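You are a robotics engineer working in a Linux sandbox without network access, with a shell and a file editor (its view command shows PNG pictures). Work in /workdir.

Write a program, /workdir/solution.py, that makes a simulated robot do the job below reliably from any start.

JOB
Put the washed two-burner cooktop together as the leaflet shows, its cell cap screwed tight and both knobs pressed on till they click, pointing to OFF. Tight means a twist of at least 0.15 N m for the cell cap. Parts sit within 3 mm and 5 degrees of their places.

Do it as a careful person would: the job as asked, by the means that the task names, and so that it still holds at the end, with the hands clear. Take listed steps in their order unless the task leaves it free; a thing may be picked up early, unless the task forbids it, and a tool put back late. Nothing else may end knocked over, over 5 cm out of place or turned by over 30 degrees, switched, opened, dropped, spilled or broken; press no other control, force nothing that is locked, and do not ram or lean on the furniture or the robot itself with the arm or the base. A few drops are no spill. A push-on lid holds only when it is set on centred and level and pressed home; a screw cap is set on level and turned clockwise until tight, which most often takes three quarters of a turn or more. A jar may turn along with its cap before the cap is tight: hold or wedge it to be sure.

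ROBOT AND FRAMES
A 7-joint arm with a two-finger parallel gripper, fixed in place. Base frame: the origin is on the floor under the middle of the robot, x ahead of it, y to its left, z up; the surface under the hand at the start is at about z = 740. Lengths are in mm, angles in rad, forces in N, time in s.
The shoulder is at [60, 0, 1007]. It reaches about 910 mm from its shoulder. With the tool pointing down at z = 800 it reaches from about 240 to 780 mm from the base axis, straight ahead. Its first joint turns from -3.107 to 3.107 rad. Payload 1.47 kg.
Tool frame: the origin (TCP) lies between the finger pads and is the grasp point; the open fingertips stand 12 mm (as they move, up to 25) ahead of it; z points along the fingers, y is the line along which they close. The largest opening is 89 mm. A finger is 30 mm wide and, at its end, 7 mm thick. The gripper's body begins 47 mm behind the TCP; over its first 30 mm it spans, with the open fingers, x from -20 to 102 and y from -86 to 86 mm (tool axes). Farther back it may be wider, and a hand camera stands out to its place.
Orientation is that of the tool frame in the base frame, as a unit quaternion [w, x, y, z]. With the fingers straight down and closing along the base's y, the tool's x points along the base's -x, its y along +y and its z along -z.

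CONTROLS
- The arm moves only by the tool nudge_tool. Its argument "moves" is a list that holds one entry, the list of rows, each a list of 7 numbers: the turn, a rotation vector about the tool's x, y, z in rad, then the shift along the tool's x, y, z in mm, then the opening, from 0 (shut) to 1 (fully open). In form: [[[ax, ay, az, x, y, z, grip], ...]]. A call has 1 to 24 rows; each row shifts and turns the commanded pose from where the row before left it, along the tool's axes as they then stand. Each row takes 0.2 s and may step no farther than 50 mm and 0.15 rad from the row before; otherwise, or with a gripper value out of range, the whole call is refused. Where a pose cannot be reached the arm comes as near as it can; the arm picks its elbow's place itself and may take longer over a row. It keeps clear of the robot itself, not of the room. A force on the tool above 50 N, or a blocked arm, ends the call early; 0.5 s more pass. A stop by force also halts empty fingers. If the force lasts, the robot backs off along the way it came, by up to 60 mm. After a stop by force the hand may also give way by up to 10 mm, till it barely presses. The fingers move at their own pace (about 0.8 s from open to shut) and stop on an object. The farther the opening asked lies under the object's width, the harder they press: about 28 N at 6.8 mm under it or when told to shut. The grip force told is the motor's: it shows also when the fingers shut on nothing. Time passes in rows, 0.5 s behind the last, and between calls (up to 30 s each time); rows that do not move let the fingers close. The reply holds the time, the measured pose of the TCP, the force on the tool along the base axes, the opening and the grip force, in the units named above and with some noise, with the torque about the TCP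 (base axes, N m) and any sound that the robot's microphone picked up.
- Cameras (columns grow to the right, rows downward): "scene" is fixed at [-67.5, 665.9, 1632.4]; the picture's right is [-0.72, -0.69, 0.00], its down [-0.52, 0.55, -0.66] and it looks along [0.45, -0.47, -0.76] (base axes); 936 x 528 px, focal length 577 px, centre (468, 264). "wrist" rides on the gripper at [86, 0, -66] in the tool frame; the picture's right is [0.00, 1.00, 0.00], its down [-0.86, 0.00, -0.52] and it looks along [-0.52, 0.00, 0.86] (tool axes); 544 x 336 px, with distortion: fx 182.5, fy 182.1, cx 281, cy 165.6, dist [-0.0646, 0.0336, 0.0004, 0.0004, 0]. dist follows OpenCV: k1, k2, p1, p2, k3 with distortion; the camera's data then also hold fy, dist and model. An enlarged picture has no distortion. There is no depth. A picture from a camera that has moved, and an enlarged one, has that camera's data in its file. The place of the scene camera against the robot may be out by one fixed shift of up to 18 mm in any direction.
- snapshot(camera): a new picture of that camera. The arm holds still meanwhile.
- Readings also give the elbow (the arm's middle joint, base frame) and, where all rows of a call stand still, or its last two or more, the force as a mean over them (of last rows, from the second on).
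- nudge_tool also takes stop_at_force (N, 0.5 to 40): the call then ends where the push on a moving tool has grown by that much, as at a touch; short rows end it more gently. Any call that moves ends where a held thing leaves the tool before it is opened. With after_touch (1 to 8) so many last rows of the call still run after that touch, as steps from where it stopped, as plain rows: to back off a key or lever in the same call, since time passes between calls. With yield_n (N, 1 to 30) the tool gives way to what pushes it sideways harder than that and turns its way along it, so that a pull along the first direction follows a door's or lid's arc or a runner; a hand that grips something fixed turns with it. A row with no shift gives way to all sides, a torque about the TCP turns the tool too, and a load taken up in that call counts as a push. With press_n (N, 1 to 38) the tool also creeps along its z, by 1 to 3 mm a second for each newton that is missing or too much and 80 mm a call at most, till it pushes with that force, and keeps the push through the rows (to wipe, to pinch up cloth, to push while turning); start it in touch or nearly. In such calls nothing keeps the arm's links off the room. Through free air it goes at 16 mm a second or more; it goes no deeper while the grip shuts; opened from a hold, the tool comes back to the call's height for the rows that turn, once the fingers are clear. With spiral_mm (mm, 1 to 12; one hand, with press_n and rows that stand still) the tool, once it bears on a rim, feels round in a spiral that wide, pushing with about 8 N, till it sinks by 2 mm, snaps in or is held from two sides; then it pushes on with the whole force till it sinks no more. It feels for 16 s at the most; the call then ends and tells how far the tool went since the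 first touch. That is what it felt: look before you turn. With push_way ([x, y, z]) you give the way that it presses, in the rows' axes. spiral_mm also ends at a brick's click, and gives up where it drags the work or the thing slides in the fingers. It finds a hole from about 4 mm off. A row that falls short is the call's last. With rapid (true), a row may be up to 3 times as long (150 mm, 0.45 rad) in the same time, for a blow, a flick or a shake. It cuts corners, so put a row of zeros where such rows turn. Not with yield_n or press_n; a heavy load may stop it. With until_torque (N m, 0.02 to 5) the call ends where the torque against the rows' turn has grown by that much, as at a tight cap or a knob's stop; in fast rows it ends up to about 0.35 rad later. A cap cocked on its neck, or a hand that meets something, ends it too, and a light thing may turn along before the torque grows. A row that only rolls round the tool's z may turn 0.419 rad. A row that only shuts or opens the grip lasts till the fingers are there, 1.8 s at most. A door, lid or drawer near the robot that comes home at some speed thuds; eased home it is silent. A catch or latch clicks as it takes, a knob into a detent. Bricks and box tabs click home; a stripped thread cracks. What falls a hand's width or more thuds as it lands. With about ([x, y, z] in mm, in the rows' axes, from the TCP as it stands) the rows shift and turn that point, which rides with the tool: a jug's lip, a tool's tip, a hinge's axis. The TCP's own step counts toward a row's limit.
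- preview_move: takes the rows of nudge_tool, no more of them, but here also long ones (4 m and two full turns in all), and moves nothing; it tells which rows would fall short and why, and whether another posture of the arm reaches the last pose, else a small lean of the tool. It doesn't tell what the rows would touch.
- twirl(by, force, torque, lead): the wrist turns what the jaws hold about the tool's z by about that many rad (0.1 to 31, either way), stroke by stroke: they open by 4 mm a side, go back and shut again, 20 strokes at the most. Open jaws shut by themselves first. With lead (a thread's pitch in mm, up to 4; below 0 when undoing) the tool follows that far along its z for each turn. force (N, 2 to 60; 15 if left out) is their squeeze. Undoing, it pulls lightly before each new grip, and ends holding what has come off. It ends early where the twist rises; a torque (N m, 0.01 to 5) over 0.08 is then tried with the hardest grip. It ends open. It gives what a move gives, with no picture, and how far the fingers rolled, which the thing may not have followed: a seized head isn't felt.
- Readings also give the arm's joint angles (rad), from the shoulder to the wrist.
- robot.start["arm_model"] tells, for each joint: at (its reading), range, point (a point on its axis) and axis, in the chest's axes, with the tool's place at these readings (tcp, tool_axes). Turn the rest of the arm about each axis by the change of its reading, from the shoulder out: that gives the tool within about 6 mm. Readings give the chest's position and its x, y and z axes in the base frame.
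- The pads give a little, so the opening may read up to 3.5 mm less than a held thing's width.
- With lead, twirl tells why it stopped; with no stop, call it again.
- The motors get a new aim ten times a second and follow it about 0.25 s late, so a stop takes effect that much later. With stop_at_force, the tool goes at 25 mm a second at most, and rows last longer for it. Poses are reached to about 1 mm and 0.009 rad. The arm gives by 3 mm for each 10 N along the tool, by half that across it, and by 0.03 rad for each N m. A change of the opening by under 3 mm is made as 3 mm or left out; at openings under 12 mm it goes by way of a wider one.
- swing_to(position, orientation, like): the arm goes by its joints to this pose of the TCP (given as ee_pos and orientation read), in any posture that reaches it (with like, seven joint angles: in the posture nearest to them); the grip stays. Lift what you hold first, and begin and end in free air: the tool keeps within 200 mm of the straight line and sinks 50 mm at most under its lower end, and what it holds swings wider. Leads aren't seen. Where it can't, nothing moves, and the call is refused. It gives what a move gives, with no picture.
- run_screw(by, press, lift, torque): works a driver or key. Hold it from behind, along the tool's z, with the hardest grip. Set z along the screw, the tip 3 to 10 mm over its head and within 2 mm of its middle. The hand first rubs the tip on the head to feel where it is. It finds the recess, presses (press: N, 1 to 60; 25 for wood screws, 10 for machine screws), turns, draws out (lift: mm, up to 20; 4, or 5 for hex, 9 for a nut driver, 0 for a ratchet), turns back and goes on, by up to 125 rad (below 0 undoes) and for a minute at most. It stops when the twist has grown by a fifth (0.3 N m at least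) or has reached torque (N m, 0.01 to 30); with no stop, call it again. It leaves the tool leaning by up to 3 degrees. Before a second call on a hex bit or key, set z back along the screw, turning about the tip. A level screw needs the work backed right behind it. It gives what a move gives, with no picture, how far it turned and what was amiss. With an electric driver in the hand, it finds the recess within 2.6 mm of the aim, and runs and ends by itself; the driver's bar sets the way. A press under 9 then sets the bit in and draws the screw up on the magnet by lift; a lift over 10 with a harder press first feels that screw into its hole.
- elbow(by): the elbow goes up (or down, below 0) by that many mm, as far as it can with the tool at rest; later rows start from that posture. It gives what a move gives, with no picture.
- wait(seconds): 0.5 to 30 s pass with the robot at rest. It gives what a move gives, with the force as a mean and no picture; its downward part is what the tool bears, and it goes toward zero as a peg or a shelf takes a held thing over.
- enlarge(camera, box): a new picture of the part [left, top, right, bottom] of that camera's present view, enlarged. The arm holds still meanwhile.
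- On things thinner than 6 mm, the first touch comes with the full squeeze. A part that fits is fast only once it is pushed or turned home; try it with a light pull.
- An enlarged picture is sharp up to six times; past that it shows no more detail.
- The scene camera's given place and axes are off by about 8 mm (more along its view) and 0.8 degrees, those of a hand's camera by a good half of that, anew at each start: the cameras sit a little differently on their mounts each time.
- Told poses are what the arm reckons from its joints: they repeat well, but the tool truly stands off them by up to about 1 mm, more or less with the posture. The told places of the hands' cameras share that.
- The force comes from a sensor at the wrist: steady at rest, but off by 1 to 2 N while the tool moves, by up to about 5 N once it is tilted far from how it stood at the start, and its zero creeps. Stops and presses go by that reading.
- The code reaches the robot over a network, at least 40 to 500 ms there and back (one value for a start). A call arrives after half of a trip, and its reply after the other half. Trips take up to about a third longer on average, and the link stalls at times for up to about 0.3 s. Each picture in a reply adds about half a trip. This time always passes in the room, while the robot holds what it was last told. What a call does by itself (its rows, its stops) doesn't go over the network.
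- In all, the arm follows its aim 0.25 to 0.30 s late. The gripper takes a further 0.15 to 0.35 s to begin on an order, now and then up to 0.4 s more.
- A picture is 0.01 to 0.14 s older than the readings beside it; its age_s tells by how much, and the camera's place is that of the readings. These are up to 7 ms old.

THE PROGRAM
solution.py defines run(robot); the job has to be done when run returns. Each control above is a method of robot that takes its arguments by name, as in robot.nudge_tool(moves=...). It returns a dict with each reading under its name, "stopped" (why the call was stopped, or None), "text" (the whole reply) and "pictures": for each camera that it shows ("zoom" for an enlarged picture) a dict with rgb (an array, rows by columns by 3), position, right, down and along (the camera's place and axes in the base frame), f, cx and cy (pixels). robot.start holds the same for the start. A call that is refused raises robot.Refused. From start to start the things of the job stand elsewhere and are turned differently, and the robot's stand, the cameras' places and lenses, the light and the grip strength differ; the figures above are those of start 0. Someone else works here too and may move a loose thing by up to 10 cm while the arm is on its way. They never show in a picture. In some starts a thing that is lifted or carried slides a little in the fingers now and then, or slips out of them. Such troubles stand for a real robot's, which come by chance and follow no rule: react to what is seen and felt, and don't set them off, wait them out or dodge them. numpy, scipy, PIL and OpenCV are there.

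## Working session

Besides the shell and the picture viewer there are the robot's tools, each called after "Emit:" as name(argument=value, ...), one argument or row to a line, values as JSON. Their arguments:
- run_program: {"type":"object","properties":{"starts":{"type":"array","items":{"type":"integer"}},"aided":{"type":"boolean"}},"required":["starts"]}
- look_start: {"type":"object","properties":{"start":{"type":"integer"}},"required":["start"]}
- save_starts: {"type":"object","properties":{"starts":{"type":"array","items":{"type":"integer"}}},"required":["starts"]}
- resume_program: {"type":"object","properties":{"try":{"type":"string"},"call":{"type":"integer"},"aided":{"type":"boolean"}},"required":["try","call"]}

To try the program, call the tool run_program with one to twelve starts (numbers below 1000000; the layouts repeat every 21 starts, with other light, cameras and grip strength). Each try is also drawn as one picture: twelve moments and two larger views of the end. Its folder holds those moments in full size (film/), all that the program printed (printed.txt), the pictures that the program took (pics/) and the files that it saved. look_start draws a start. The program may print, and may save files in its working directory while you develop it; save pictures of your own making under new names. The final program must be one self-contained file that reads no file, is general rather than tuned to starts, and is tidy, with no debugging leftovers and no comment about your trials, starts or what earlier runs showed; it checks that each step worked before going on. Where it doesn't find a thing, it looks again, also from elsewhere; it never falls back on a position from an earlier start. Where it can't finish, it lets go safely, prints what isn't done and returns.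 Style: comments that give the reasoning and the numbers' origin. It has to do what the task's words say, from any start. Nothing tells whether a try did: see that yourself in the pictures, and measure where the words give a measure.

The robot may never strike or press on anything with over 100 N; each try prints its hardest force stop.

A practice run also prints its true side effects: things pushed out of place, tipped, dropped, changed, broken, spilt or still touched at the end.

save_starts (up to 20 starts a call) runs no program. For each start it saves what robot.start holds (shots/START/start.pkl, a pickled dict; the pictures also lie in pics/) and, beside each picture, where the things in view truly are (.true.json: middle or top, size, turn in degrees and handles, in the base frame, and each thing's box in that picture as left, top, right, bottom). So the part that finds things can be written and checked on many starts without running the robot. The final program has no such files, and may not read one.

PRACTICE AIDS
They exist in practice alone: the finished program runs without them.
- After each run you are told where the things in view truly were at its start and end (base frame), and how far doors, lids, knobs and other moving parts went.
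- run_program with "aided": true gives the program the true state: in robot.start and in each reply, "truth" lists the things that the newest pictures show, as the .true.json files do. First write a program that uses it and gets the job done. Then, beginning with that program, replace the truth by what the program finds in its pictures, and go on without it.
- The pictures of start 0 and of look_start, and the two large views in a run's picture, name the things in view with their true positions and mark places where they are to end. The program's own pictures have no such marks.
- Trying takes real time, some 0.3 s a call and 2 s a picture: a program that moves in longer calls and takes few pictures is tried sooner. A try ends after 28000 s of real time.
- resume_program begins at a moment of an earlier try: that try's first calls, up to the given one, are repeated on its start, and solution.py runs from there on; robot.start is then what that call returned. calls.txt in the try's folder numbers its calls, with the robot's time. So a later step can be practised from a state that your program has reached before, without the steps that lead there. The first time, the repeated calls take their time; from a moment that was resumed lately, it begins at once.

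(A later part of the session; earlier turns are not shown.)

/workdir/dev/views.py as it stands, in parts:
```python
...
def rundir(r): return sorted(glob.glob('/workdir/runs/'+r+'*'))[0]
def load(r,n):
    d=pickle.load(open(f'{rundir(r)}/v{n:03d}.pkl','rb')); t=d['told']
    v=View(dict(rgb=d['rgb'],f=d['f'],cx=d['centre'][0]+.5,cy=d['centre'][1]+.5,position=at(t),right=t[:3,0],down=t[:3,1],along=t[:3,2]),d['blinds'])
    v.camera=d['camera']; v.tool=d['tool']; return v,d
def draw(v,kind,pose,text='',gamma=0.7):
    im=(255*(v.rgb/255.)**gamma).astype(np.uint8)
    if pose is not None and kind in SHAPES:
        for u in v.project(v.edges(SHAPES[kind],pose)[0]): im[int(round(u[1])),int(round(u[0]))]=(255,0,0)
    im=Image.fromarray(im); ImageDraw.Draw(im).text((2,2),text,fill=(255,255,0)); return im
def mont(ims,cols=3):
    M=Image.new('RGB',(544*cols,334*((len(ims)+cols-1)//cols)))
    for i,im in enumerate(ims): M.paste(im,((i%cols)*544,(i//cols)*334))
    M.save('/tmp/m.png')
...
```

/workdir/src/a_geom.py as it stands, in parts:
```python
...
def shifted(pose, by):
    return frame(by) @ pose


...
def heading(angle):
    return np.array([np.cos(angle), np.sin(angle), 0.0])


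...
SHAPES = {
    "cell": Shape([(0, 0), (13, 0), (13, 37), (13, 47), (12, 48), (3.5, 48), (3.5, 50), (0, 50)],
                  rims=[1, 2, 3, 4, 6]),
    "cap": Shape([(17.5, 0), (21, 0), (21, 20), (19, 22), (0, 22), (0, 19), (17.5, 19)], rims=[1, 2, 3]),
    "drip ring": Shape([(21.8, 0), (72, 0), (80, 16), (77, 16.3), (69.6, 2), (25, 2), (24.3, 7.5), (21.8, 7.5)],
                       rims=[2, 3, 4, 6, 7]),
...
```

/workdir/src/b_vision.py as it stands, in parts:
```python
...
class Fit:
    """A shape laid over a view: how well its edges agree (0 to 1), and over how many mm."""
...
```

```bash
cd /workdir && cat > dev/sum.py <<'EOF'
import sys,glob,re
for d in sorted(glob.glob('/workdir/runs/'+sys.argv[1]+'*')):
    print('==',d.split('/')[-1])
    L=open(d+'/log.txt').read().split('\n'); ms={}
    for l in L:
        w=l.split(' ')
        if len(w)<2: continue
        if w[1] in('calibration','TROUBLE','twirl','press','NOTE') or w[0]=='real' or 'Error' in l: print(l[:260])
        m=re.match(r'\d+s (measure|in hand) ([a-z ]+) \[.*\] (\d\.\d\d)',l)
        if m:
            ms.setdefault(m.group(2),[]).append(float(m.group(3)))
            if m.group(1)=='in hand':
                a=re.findall(r'\[([^\]]*)\]',l); p=[float(x) for x in a[0].split()]; r=[float(x) for x in a[1].split()]
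                if max(map(abs,p))>1.2 or max(map(abs,r))>0.025: print(l[:200])
        if w[1]=='grasp' and (float(w[-2])<6 or int(w[-1])>1): print(l)
    print('min match',{k:min(v) for k,v in ms.items()}, 'scans',sum(' scan ' in l for l in L),'downs',sum(' down ' in l for l in L))
EOF
python3 dev/sum.py 012
```

```text
== 012_start10
47s calibration [ 4.13 -3.14  1.92  0.78  0.2  -0.42] [515.09   0.13 815.3 ] 0.08 11 0.18 1.15 [-0.71 -0.22  0.47] [ 86.51   0.03 -66.53]
219s twirl ['chest axes: [[1.0, 0.0, 0.0], [0.0, 1.0, 0.0], [0.0, 0.0, 1.0]]', 'fingers rolled: 11.851', 'strokes: 6', 'stopped: the twist at the wrist rose to the torque asked for'] ['mean force', 'fingers rolled', 'strokes']
536s TROUBLE the pot stand is not where it was ['chest position: [-0.0, 0.0, 1007.2]', 'chest axes: [[1.0, 0.0, 0.0], [0.0, 1.0, 0.0], [0.0, 0.0, 1.0]]'] [ 348.2 -505.1  875.4] 28.90
585s grasp knob [ -0.43 714.59 766.72   0.04  -0.05  -2.5 ] 5.41 1
646s in hand knob [-0.88 -0.02  1.27] [-0.   -0.01 -0.  ] 0.76 14.30 [v68]
657s press [-0.01  0.15 -0.37] [-1.   0.3  1.5] ['chest axes: [[1.0, 0.0, 0.0], [0.0, 1.0, 0.0], [0.0, 0.0, 1.0]]', "stopped in row 15: the force on the tool changed by as much as was asked; the commanded pose now lies on the row's line, as far along as the to
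661s press [ 0.29  0.55 -2.97] [-0.2 -0.1  0.1] ['heard: snap', "stopped in row 16: the force on the tool changed by as much as was asked; the commanded pose now lies on the row's line, as far along as the tool got"]
690s in hand knob [-0.96 -0.13  3.82] [-0.   -0.09  0.07] 0.75 36.70 [v72]
720s in hand knob [-0.31  0.11  4.91] [-0.   -0.04  0.  ] 0.76 14.30 [v75]
730s press [0.94 0.03 0.71] [-0.9 -0.2  1.5] ['chest axes: [[1.0, 0.0, 0.0001], [0.0, 1.0, 0.0], [-0.0001, 0.0, 1.0]]', "stopped in row 12: the force on the tool changed by as much as was asked; the commanded pose now lies on the row's line, as far along as th
733s press [ 0.84  0.33 -1.19] [-0.8 -0.4 -0.3] ['heard: snap', "stopped in row 15: the force on the tool changed by as much as was asked; the commanded pose now lies on the row's line, as far along as the tool got"]
real 912 cpu 44
min match {'cell': 0.81, 'cap': 0.76, 'drip ring': 0.45, 'large cup': 0.69, 'small cup': 0.74, 'large ring': 0.79, 'small ring': 0.84, 'large cover': 0.75, 'small cover': 0.79, 'pot stand': 0.09, 'knob': 0.73} scans 12 downs 15
== 012_start14
55s calibration [-0.44  1.61  3.07  0.63  0.3   0.23] [515.55   0.21 815.58] 0.02 11 0.12 0.83 [0.54 0.46 0.93] [ 86.35  -0.11 -65.87]
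232s twirl ['chest axes: [[1.0, 0.0, 0.0], [0.0, 1.0, 0.0], [0.0, 0.0, 1.0]]', 'fingers rolled: 11.868', 'strokes: 6', 'stopped: the twist at the wrist rose to the torque asked for'] ['mean force', 'fingers rolled', 'strokes']
290s TROUBLE the drip ring is not between the fingers ['chest position: [0.0, 0.0, 1007.1]', 'chest axes: [[1.0, 0.0, 0.0], [0.0, 1.0, 0.0], [0.0, 0.0, 1.0]]'] [ 629.8 -444.2  769. ] 64.80
302s TROUBLE the drip ring is not between the fingers ['chest position: [0.0, 0.0, 1007.1]', 'chest axes: [[1.0, 0.0, 0.0], [0.0, 1.0, 0.0], [0.0, 0.0, 1.0]]'] [ 630.3 -443.6  767.9] 64.80
314s TROUBLE the drip ring is not between the fingers ['chest position: [0.0, 0.0, 1007.1]', 'chest axes: [[1.0, 0.0, 0.0], [0.0, 1.0, 0.0], [0.0, 0.0, 1.0]]'] [ 629.5 -443.8  767.8] 64.80
326s TROUBLE the drip ring is not between the fingers ['chest position: [0.0, 0.0, 1007.1]', 'chest axes: [[1.0, 0.0, 0.0], [0.0, 1.0, 0.0], [0.0, 0.0, 1.0]]'] [ 629.6 -443.8  767.3] 64.80
338s TROUBLE the drip ring is not between the fingers ['chest position: [0.0, 0.0, 1007.1]', 'chest axes: [[1.0, 0.0, 0.0], [0.0, 1.0, 0.0], [0.0, 0.0, 1.0]]'] [ 629.7 -443.1  767. ] 64.80
349s TROUBLE the drip ring is not between the fingers ['chest position: [0.0, 0.0, 1007.1]', 'chest axes: [[1.0, 0.0, 0.0], [0.0, 1.0, 0.0], [0.0, 0.0, 1.0]]'] [ 629.9 -443.4  767.1] 64.80
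361s TROUBLE the drip ring is not between the fingers ['chest position: [0.0, 0.0, 1007.1]', 'chest axes: [[1.0, 0.0, 0.0], [0.0, 1.0, 0.0], [0.0, 0.0, 1.0]]'] [ 629.6 -443.7  766.1] 64.80
real 388 cpu 21
min match {'cell': 0.79, 'cap': 0.72, 'drip ring': 0.35} scans 9 downs 3
== 012_start3
48s calibration [ 2.09  0.39  8.6   1.24  0.1  -0.22] [515.18 100.21 814.75] 0.11 11 0.08 1.24 [ 0.78 -0.65  1.57] [ 86.4    0.02 -65.64]
220s twirl ['chest axes: [[1.0, 0.0, 0.0], [0.0, 1.0, 0.0], [0.0, 0.0, 1.0]]', 'fingers rolled: 11.886', 'strokes: 6', 'stopped: the twist at the wrist rose to the torque asked for'] ['mean force', 'fingers rolled', 'strokes']
628s press [ 0.69  0.32 -0.24] [ 1.1  0.9 -1.6] ['heard: snap', "stopped in row 13: the force on the tool changed by as much as was asked; the commanded pose now lies on the row's line, as far along as the tool got"]
668s press [0.71 0.32 0.04] [ 0.  -0.5  0.7] ['heard: snap', "stopped in row 14: the force on the tool changed by as much as was asked; the commanded pose now lies on the row's line, as far along as the tool got"]
real 816 cpu 42
min match {'cell': 0.66, 'cap': 0.68, 'drip ring': 0.53, 'large cup': 0.64, 'small cup': 0.68, 'large ring': 0.74, 'small ring': 0.82, 'large cover': 0.69, 'small cover': 0.74, 'pot stand': 0.56, 'knob': 0.64} scans 9 downs 14
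== 012_start5
47s calibration [ 1.78  2.58 -0.39 -0.63  0.26 -0.28] [514.5  -99.24 814.82] 0.20 11 0.11 1.15 [0.88 0.65 0.66] [ 86.46  -0.02 -66.5 ]
150s in hand cap [-1.26 -0.04 -0.25] [-0.  0.  0.] 0.62 42.20 [v15]
221s twirl ['chest axes: [[1.0, 0.0, 0.0], [0.0, 1.0, 0.0], [0.0, 0.0, 1.0]]', 'fingers rolled: 11.833', 'strokes: 6', 'stopped: the twist at the wrist rose to the torque asked for'] ['mean force', 'fingers rolled', 'strokes']
503s TROUBLE the pot stand is not where it was ['chest position: [-0.1, 0.0, 1007.0]', 'chest axes: [[1.0, 0.0, 0.0], [0.0, 1.0, 0.0], [0.0, 0.0, 1.0]]'] [349.6 508.5 875.7] 28.90
518s TROUBLE the pot stand is not where it was ['chest position: [-0.1, 0.0, 1007.0]', 'chest axes: [[1.0, 0.0, 0.0], [0.0, 1.0, 0.0], [0.0, 0.0, 1.0]]'] [ 340.7 -621.5  878.6] 28.90
577s TROUBLE the pot stand is not where it was ['chest position: [-0.1, 0.0, 1007.0]', 'chest axes: [[1.0, 0.0, 0.0], [0.0, 1.0, 0.0], [0.0, 0.0, 1.0]]'] [350.2 509.4 880.2] 28.90
587s TROUBLE the pot stand is not where it was ['chest position: [-0.1, 0.0, 1007.0]', 'chest axes: [[1.0, 0.0, 0.0], [0.0, 1.0, 0.0], [0.0, 0.0, 1.0]]'] [350.4 509.2 880.3] 28.90
597s TROUBLE the pot stand is not where it was ['chest position: [-0.1, 0.0, 1007.0]', 'chest axes: [[1.0, 0.0, 0.0], [0.0, 1.0, 0.0], [0.0, 0.0, 1.0]]'] [350.4 508.9 880. ] 29.20
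606s TROUBLE the pot stand is not where it was ['chest position: [-0.1, 0.0, 1007.0]', 'chest axes: [[1.0, 0.0, 0.0], [0.0, 1.0, 0.0], [0.0, 0.0, 1.0]]'] [350.2 509.2 879.4] 29.60
616s TROUBLE the pot stand is not where it was ['chest position: [-0.1, 0.0, 1007.0]', 'chest axes: [[1.0, 0.0, 0.0], [0.0, 1.0, 0.0], [0.0, 0.0, 1.0]]'] [350.9 509.1 879.7] 29.20
625s TROUBLE the pot stand is not where it was ['chest position: [-0.1, 0.0, 1007.0]', 'chest axes: [[1.0, 0.0, 0.0], [0.0, 1.0, 0.0], [0.0, 0.0, 1.0]]'] [351.1 508.5 879.2] 28.90
635s TROUBLE the pot stand is not where it was ['chest position: [-0.1, 0.0, 1007.0]', 'chest axes: [[1.0, 0.0, 0.0], [0.0, 1.0, 0.0], [0.0, 0.0, 1.0]]'] [350.3 509.  879. ] 29.20
real 726 cpu 41
min match {'cell': 0.75, 'cap': 0.62, 'drip ring': 0.55, 'large cup': 0.68, 'small cup': 0.73, 'large ring': 0.74, 'small ring': 0.83, 'large cover': 0.79, 'small cover': 0.78, 'pot stand': 0.27} scans 19 downs 11
```

```bash
cd /workdir && grep -E "measure (pot|drip)|TROUBLE" runs/012_start5/log.txt | cut -c1-130 | head -22; grep -E "measure (pot|drip)|hand drip" runs/012_start14/log.txt | cut -c1-130 | head -9;  grep -E "^(5[0-9][0-9]|6[0-9][0-9]|7[0-9][0-9])s" runs/012_start10/log.txt | cut -c1-200
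```

```text
234s measure drip ring [637.09 333.17 739.82] 0.00 [ 0.4  -0.12  0.  ] 0.62 [v18]
238s measure drip ring [637.28 332.94 739.82] 0.00 [ 0.19 -0.23  0.  ] 0.57 [v19]
262s measure drip ring [528.37  50.38 814.82] -0.48 [-0.84 -0.41  0.  ] 0.55 [v21]
270s measure drip ring [ 710.02 -526.79  739.82] 0.00 [ 0.36 -0.41  0.  ] 0.65 [v22]
275s measure drip ring [ 709.72 -527.16  739.82] 0.00 [-0.3  -0.37  0.  ] 0.60 [v23]
298s measure drip ring [ 529.27 -248.78  814.82] 0.20 [-0.52  0.43  0.  ] 0.57 [v25]
503s measure pot stand [304.79 469.15 739.82] 0.78 [-1.65  2.1   0.  ] 0.27 [v50]
503s TROUBLE the pot stand is not where it was ['chest position: [-0.1, 0.0, 1007.0]', 'chest axes: [[1.0, 0.0, 0.0], [0.0, 1.0, 0
518s measure pot stand [ 296.57 -585.13  739.82] 0.86 [-0.37 -1.75  0.  ] 0.29 [v51]
518s TROUBLE the pot stand is not where it was ['chest position: [-0.1, 0.0, 1007.0]', 'chest axes: [[1.0, 0.0, 0.0], [0.0, 1.0, 0
528s measure pot stand [ 297.33 -583.74  739.82] 0.89 [-0.25 -0.57  0.  ] 0.64 [v53]
533s measure pot stand [ 297.55 -583.46  739.82] 0.89 [0.22 0.28 0.  ] 0.56 [v54]
558s measure pot stand [529.42  50.8  814.82] 2.36 [0.22 0.02 0.  ] 0.52 [v56]
577s measure pot stand [304.53 468.89 739.82] 0.78 [-1.36  0.72  0.  ] 0.27 [v60]
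577s TROUBLE the pot stand is not where it was ['chest position: [-0.1, 0.0, 1007.0]', 'chest axes: [[1.0, 0.0, 0.0], [0.0, 1.0, 0
587s measure pot stand [308.75 466.58 739.82] 0.72 [ 2.35 -1.3   0.  ] 0.30 [v62]
587s TROUBLE the pot stand is not where it was ['chest position: [-0.1, 0.0, 1007.0]', 'chest axes: [[1.0, 0.0, 0.0], [0.0, 1.0, 0
597s measure pot stand [308.31 466.25 739.82] 0.72 [ 1.84 -1.52  0.  ] 0.29 [v64]
597s TROUBLE the pot stand is not where it was ['chest position: [-0.1, 0.0, 1007.0]', 'chest axes: [[1.0, 0.0, 0.0], [0.0, 1.0, 0
606s measure pot stand [304.9  469.09 739.82] 0.78 [-1.69  1.18  0.  ] 0.27 [v66]
606s TROUBLE the pot stand is not where it was ['chest position: [-0.1, 0.0, 1007.0]', 'chest axes: [[1.0, 0.0, 0.0], [0.0, 1.0, 0
616s measure pot stand [308.28 466.32 739.82] 0.72 [ 1.93 -1.74  0.  ] 0.30 [v68]
245s measure drip ring [567.45 411.95 740.58] 0.00 [-0.02 -0.44  0.  ] 0.61 [v18]
250s measure drip ring [567.61 411.82 740.58] 0.00 [ 0.16 -0.13  0.  ] 0.48 [v19]
260s in hand drip ring [-0.3   0.14 -0.65] [-0.    0.01 -0.  ] 0.51 50.50 [v20]
275s measure drip ring [529.83 151.14 815.58] -0.28 [-0.69  0.93  0.  ] 0.60 [v21]
285s measure drip ring [ 630.8  -442.33  740.58] 0.00 [-0.23 -0.26  0.  ] 0.53 [v22]
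290s measure drip ring [ 630.98 -442.66  740.58] 0.00 [ 0.18 -0.32  0.  ] 0.36 [v23]
297s measure drip ring [ 630.87 -442.27  740.58] 0.00 [0.07 0.07 0.  ] 0.49 [v24]
302s measure drip ring [ 630.9  -442.74  740.58] 0.00 [ 0.03 -0.47  0.  ] 0.36 [v25]
309s measure drip ring [ 630.77 -442.22  740.58] 0.00 [-0.1   0.05  0.  ] 0.54 [v26]
502s measure pot stand [373.49 448.53 740.3 ] 0.74 [-0.23 -0.11 -0.  ] 0.69 [v52]
506s measure pot stand [373.7  448.77 740.3 ] 0.74 [0.21 0.25 0.  ] 0.73 [v53]
509s shut 4.80 26.80 [ 0.   0.2 -0.1] [236.1, 138.1, 1203.1]
516s in hand pot stand [-0.01 -0.12  0.24] [ 0.   -0.01  0.  ] 0.59 4.80 [v54]
521s above [ 0.17 -0.35 19.21] [ 0.  -0.2 -4.3]
526s down [ 0.27 -0.15 -0.39] [ 0.4 -0.9 -2.9] stopped in row 17: the force on the tool changed by as much as was asked; the commanded pose now lies on the row's line, as far along as the tool got
530s measure pot stand [529.49 149.72 815.3 ] 0.79 [-0.47 -0.42  0.  ] 0.57 [v55]
530s grasp pot stand [ -1.05 581.57 810.93   0.    -0.    -0.42] 60.00 1
536s measure pot stand [ 350.71 -451.16  740.3 ] 0.92 [ 8.41 -5.79  0.  ] 0.09 [v56]
536s TROUBLE the pot stand is not where it was ['chest position: [-0.0, 0.0, 1007.2]', 'chest axes: [[1.0, 0.0, 0.0], [0.0, 1.0, 0.0], [0.0, 0.0, 1.0]]'] [ 348.2 -505.1  875.4] 28.90
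542s scan - [ 342.3  -445.37  740.3 ] 0 0.62 [] [46.1, -5.0, 1304.1] [v57]
548s scan - [ 342.3  -445.37  740.3 ] 2.70 0.80 [('pot stand', array([ 386., -516.]), 0.64)] [184.1, -213.9, 1173.0] [v58]
548s grasp pot stand [ -1.05 664.45 810.93   0.    -0.    -0.44] 60.00 1
556s measure pot stand [ 386.39 -515.24  740.3 ] 0.09 [0.28 0.96 0.  ] 0.69 [v59]
561s measure pot stand [ 386.73 -515.08  740.3 ] 0.09 [0.34 0.16 0.  ] 0.65 [v60]
562s shut 4.80 27.00 [-0.2 -0.6 -0.3] [263.1, -176.9, 1133.1]
570s in hand pot stand [-0.48  0.05 -0.08] [-0.   -0.01 -0.  ] 0.60 4.80 [v61]
575s above [ 0.55 -0.11 18.97] [-0.3  0.  -4.7]
579s down [ 0.55  0.29 -0.63] [-0.1  0.   1.8] None
585s measure pot stand [ 530.38 -149.9   815.3 ] 0.78 [ 0.16 -0.05  0.  ] 0.60 [v62]
585s grasp knob [ -0.43 714.59 766.72   0.04  -0.05  -2.5 ] 5.41 1
592s measure knob [ 707.33 -298.7   740.3 ] 1.89 [0.   1.02 0.  ] 0.73 [v63]
597s measure knob [ 707.35 -298.99  740.3 ] 1.91 [ 0.01 -0.29  0.  ] 0.77 [v64]
600s shut 37.70 27.60 [-0.1  0.1 -0.3] [345.9, -63.0, 1062.8]
618s in hand knob [-0.4   0.   -0.32] [-0.   -0.01  0.01] 0.76 37.70 [v65]
627s grasp knob [  0.96 547.54 775.77   0.    -0.     0.  ] 60.00 1
631s measure knob [374.83 449.4  740.3 ] 0.98 [1.13 0.62 0.  ] 0.84 [v66]
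636s measure knob [374.79 449.59 740.3 ] 0.98 [-0.04  0.19  0.  ] 0.82 [v67]
637s shut 14.30 27.30 [-0.4  0.2  0.2] [145.0, 176.1, 1231.0]
646s in hand knob [-0.88 -0.02  1.27] [-0.   -0.01 -0.  ] 0.76 14.30 [v68]
651s above [ 0.49  0.35 14.83] [-0.6  0.1 -0.2]
653s down [-0.21 -0.05  4.83] [-2.3  2.  -0.2] None
657s press [-0.01  0.15 -0.37] [-1.   0.3  1.5] ['chest axes: [[1.0, 0.0, 0.0], [0.0, 1.0, 0.0], [0.0, 0.0, 1.0]]', "stopped in row 15: the force on the tool changed by as much as was asked; the comma
661s press [ 0.29  0.55 -2.97] [-0.2 -0.1  0.1] ['heard: snap', "stopped in row 16: the force on the tool changed by as much as was asked; the commanded pose now lies on the row's line, as far along a
665s measure knob [407.74  40.02 816.8 ] -0.00 [ 0.68 -0.02  0.  ] 0.76 [v69]
665s grasp knob [  1.   739.26 767.49  -0.    -0.12  -0.  ] 60.00 1
673s measure knob [458.13 619.67 740.3 ] -1.82 [-0.07  0.47  0.  ] 0.80 [v70]
678s measure knob [458.24 619.66 740.3 ] -1.82 [ 0.12 -0.01  0.  ] 0.74 [v71]
680s shut 37.10 28.00 [-0.7 -0.1  1.9] [203.0, 253.1, 1072.1]
690s in hand knob [-0.96 -0.13  3.82] [-0.   -0.09  0.07] 0.75 36.70 [v72]
698s grasp knob [  0.96 547.54 775.77   0.    -0.     0.  ] 60.00 1
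705s measure knob [373.59 448.15 740.3 ] 0.97 [-0.11 -0.62  0.  ] 0.84 [v73]
710s measure knob [374.   448.15 740.3 ] 0.97 [ 0.41 -0.01  0.  ] 0.81 [v74]
711s shut 14.30 28.10 [-0.2  0.5  0.2] [148.0, 171.8, 1233.0]
720s in hand knob [-0.31  0.11  4.91] [-0.   -0.04  0.  ] 0.76 14.30 [v75]
724s above [-0.06 -0.27 14.61] [-0.7  0.1 -0.3]
727s down [ 0.44 -0.07  2.81] [ 0.1  0.2 -0.3] None
730s press [0.94 0.03 0.71] [-0.9 -0.2  1.5] ['chest axes: [[1.0, 0.0, 0.0001], [0.0, 1.0, 0.0], [-0.0001, 0.0, 1.0]]', "stopped in row 12: the force on the tool changed by as much as was asked; the c
733s press [ 0.84  0.33 -1.19] [-0.8 -0.4 -0.3] ['heard: snap', "stopped in row 15: the force on the tool changed by as much as was asked; the commanded pose now lies on the row's line, as far along a
738s measure knob [407.54 -40.02 816.8 ] 0.00 [ 0.42 -0.07  0.  ] 0.75 [v76]
```

```bash
cd /workdir && cat > /tmp/k.py <<'EOF'
exec(open('/workdir/dev/views.py').read().split("if __name__")[0])
ims=[]
for r,n in [('012_start5',50),('012_start5',62),('012_start5',53),('012_start14',23),('012_start14',22),('012_start14',19),('012_start10',56),('012_start10',57),('012_start10',58),('012_start10',68),('012_start10',72),('012_start10',75)]:
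    v,d=load(r,n); ims.append(draw(v,d['kind'],d['pose'],f"{r} {n} grain {v.grain:.4f}"))
mont(ims,3)
EOF
python3 /tmp/k.py
```

```text
(no output)
```

View /tmp/m.png

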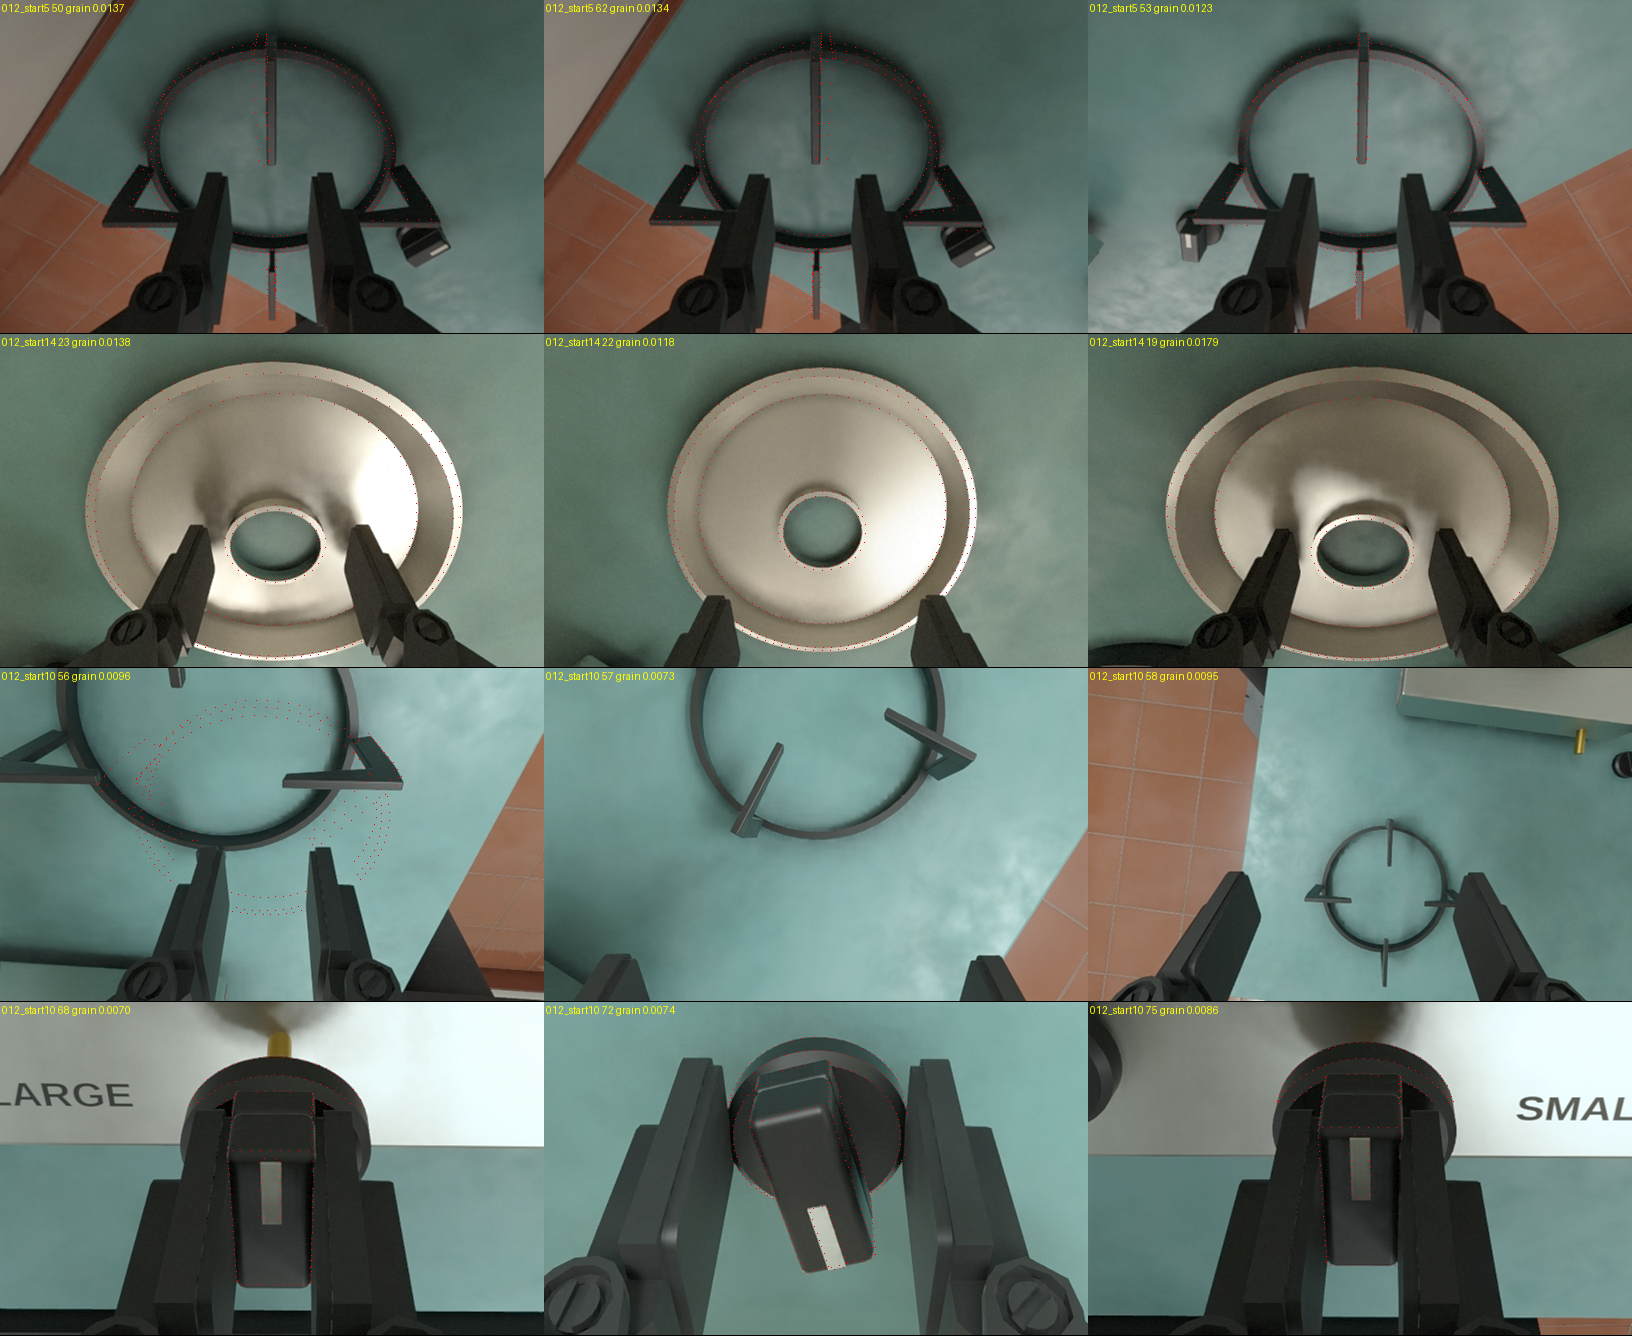

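```bash
cd /workdir && cat > dev/score.py <<'EOF'
exec(open('/workdir/dev/views.py').read().split("if __name__")[0])
D=[]
for r in ('011','012_start3','012_start5','012_start10','012_start14'):
    for f in sorted(glob.glob(rundir(r)+'/v*.pkl')):
        v,d=load(r,int(f[-7:-4]))
        if d['pose'] is not None and d['kind'] in SHAPES and not (r=='011' and (d['kind']=='knob' or d['pose'][2,3]>800)):
            m=Fit(v,SHAPES[d['kind']],d['pose']).match
            if m>0.33 and not(d['kind']=='cell' and 760<d['pose'][2,3]<800): D.append((r,v,d))
print(len(D))
# noise against brightness
for r in ('011','012_start3','012_start5','012_start10','012_start14'):
    a=[];b=[]
    for rr,v,d in D:
        if rr==r:
            g=v.rgb[...,1].astype(np.float32); s=cv2.GaussianBlur(g,(0,0),.9); a.append(s[::7,::7].ravel()); b.append(np.abs(s-cv2.GaussianBlur(g,(0,0),2))[::7,::7].ravel())
    a=np.concatenate(a);b=np.concatenate(b); print(r,[round(float(np.median(b[(a>=lo)&(a<hi)])),2) for lo,hi in((0,20),(20,40),(40,80),(80,140),(140,220))])
rng=np.random.default_rng(0)
for off,k in ((20,3),(20,2),(60,2),(150,3),(150,2),(150,1.5)):
    T={};F={}
    for r,v,d in D:
        v.log=cv2.GaussianBlur(np.log(v.rgb.astype(np.float32)+off),(0,0),.9)
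        gx=cv2.Sobel(v.log,cv2.CV_32F,1,0,scale=1/8);gy=cv2.Sobel(v.log,cv2.CV_32F,0,1,scale=1/8)
        xx,xy,yy=(gx*gx).sum(2),(gx*gy).sum(2),(gy*gy).sum(2);p=xx+yy;v.grain=np.sqrt(np.median(p[p>0]))
        v.field=np.dstack([xx-yy,2*xy])/(p+(k*v.grain)**2)[...,None]
        S=SHAPES[d['kind']]; kk=d['kind'].split()[-1] if d['kind']!='drip ring' else 'drip'
        T.setdefault(kk,[]).append(Fit(v,S,d['pose']).match)
        F.setdefault(kk,[]).append(Fit(v,S,shifted(d['pose'],3*heading(rng.uniform(0,6.3)))).match)
    print(off,k,' '.join(f"{kk} {min(T[kk]):.2f}/{np.median(T[kk]):.2f}|{max(F[kk]):.2f}" for kk in T))
EOF
python3 dev/score.py
```

```text
239
011 [0.45, 0.45, 0.42, 0.38, 0.51]
012_start3 [0.74, 0.79, 0.7, 0.65, 0.69]
012_start5 [0.29, 0.3, 0.26, 0.26, 0.26]
012_start10 [0.34, 0.3, 0.3, 0.23, 0.28]
012_start14 [0.62, 0.58, 0.45, 0.42, 0.47]
20 3 cell 0.66/0.79|0.24 cap 0.62/0.76|0.28 drip 0.35/0.57|0.34 cup 0.55/0.74|0.26 ring 0.74/0.84|0.25 cover 0.54/0.80|0.41 stand 0.52/0.61|0.31 knob 0.64/0.76|0.33
20 2 cell 0.72/0.81|0.28 cap 0.65/0.78|0.32 drip 0.36/0.60|0.36 cup 0.57/0.78|0.30 ring 0.75/0.85|0.24 cover 0.57/0.83|0.37 stand 0.54/0.65|0.36 knob 0.68/0.77|0.38
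60 2 cell 0.73/0.81|0.27 cap 0.63/0.77|0.28 drip 0.36/0.61|0.33 cup 0.58/0.79|0.27 ring 0.74/0.85|0.25 cover 0.55/0.82|0.37 stand 0.54/0.64|0.23 knob 0.66/0.76|0.36
150 3 cell 0.68/0.79|0.33 cap 0.56/0.72|0.26 drip 0.35/0.59|0.33 cup 0.57/0.77|0.25 ring 0.73/0.83|0.21 cover 0.48/0.78|0.33 stand 0.51/0.61|0.29 knob 0.57/0.73|0.40
150 2 cell 0.72/0.81|0.23 cap 0.61/0.75|0.30 drip 0.36/0.61|0.37 cup 0.59/0.80|0.25 ring 0.74/0.85|0.25 cover 0.54/0.81|0.36 stand 0.54/0.64|0.33 knob 0.63/0.75|0.31
150 1.5 cell 0.74/0.82|0.23 cap 0.63/0.77|0.28 drip 0.37/0.63|0.35 cup 0.60/0.81|0.26 ring 0.75/0.85|0.27 cover 0.57/0.83|0.38 stand 0.56/0.65|0.32 knob 0.66/0.76|0.38
```

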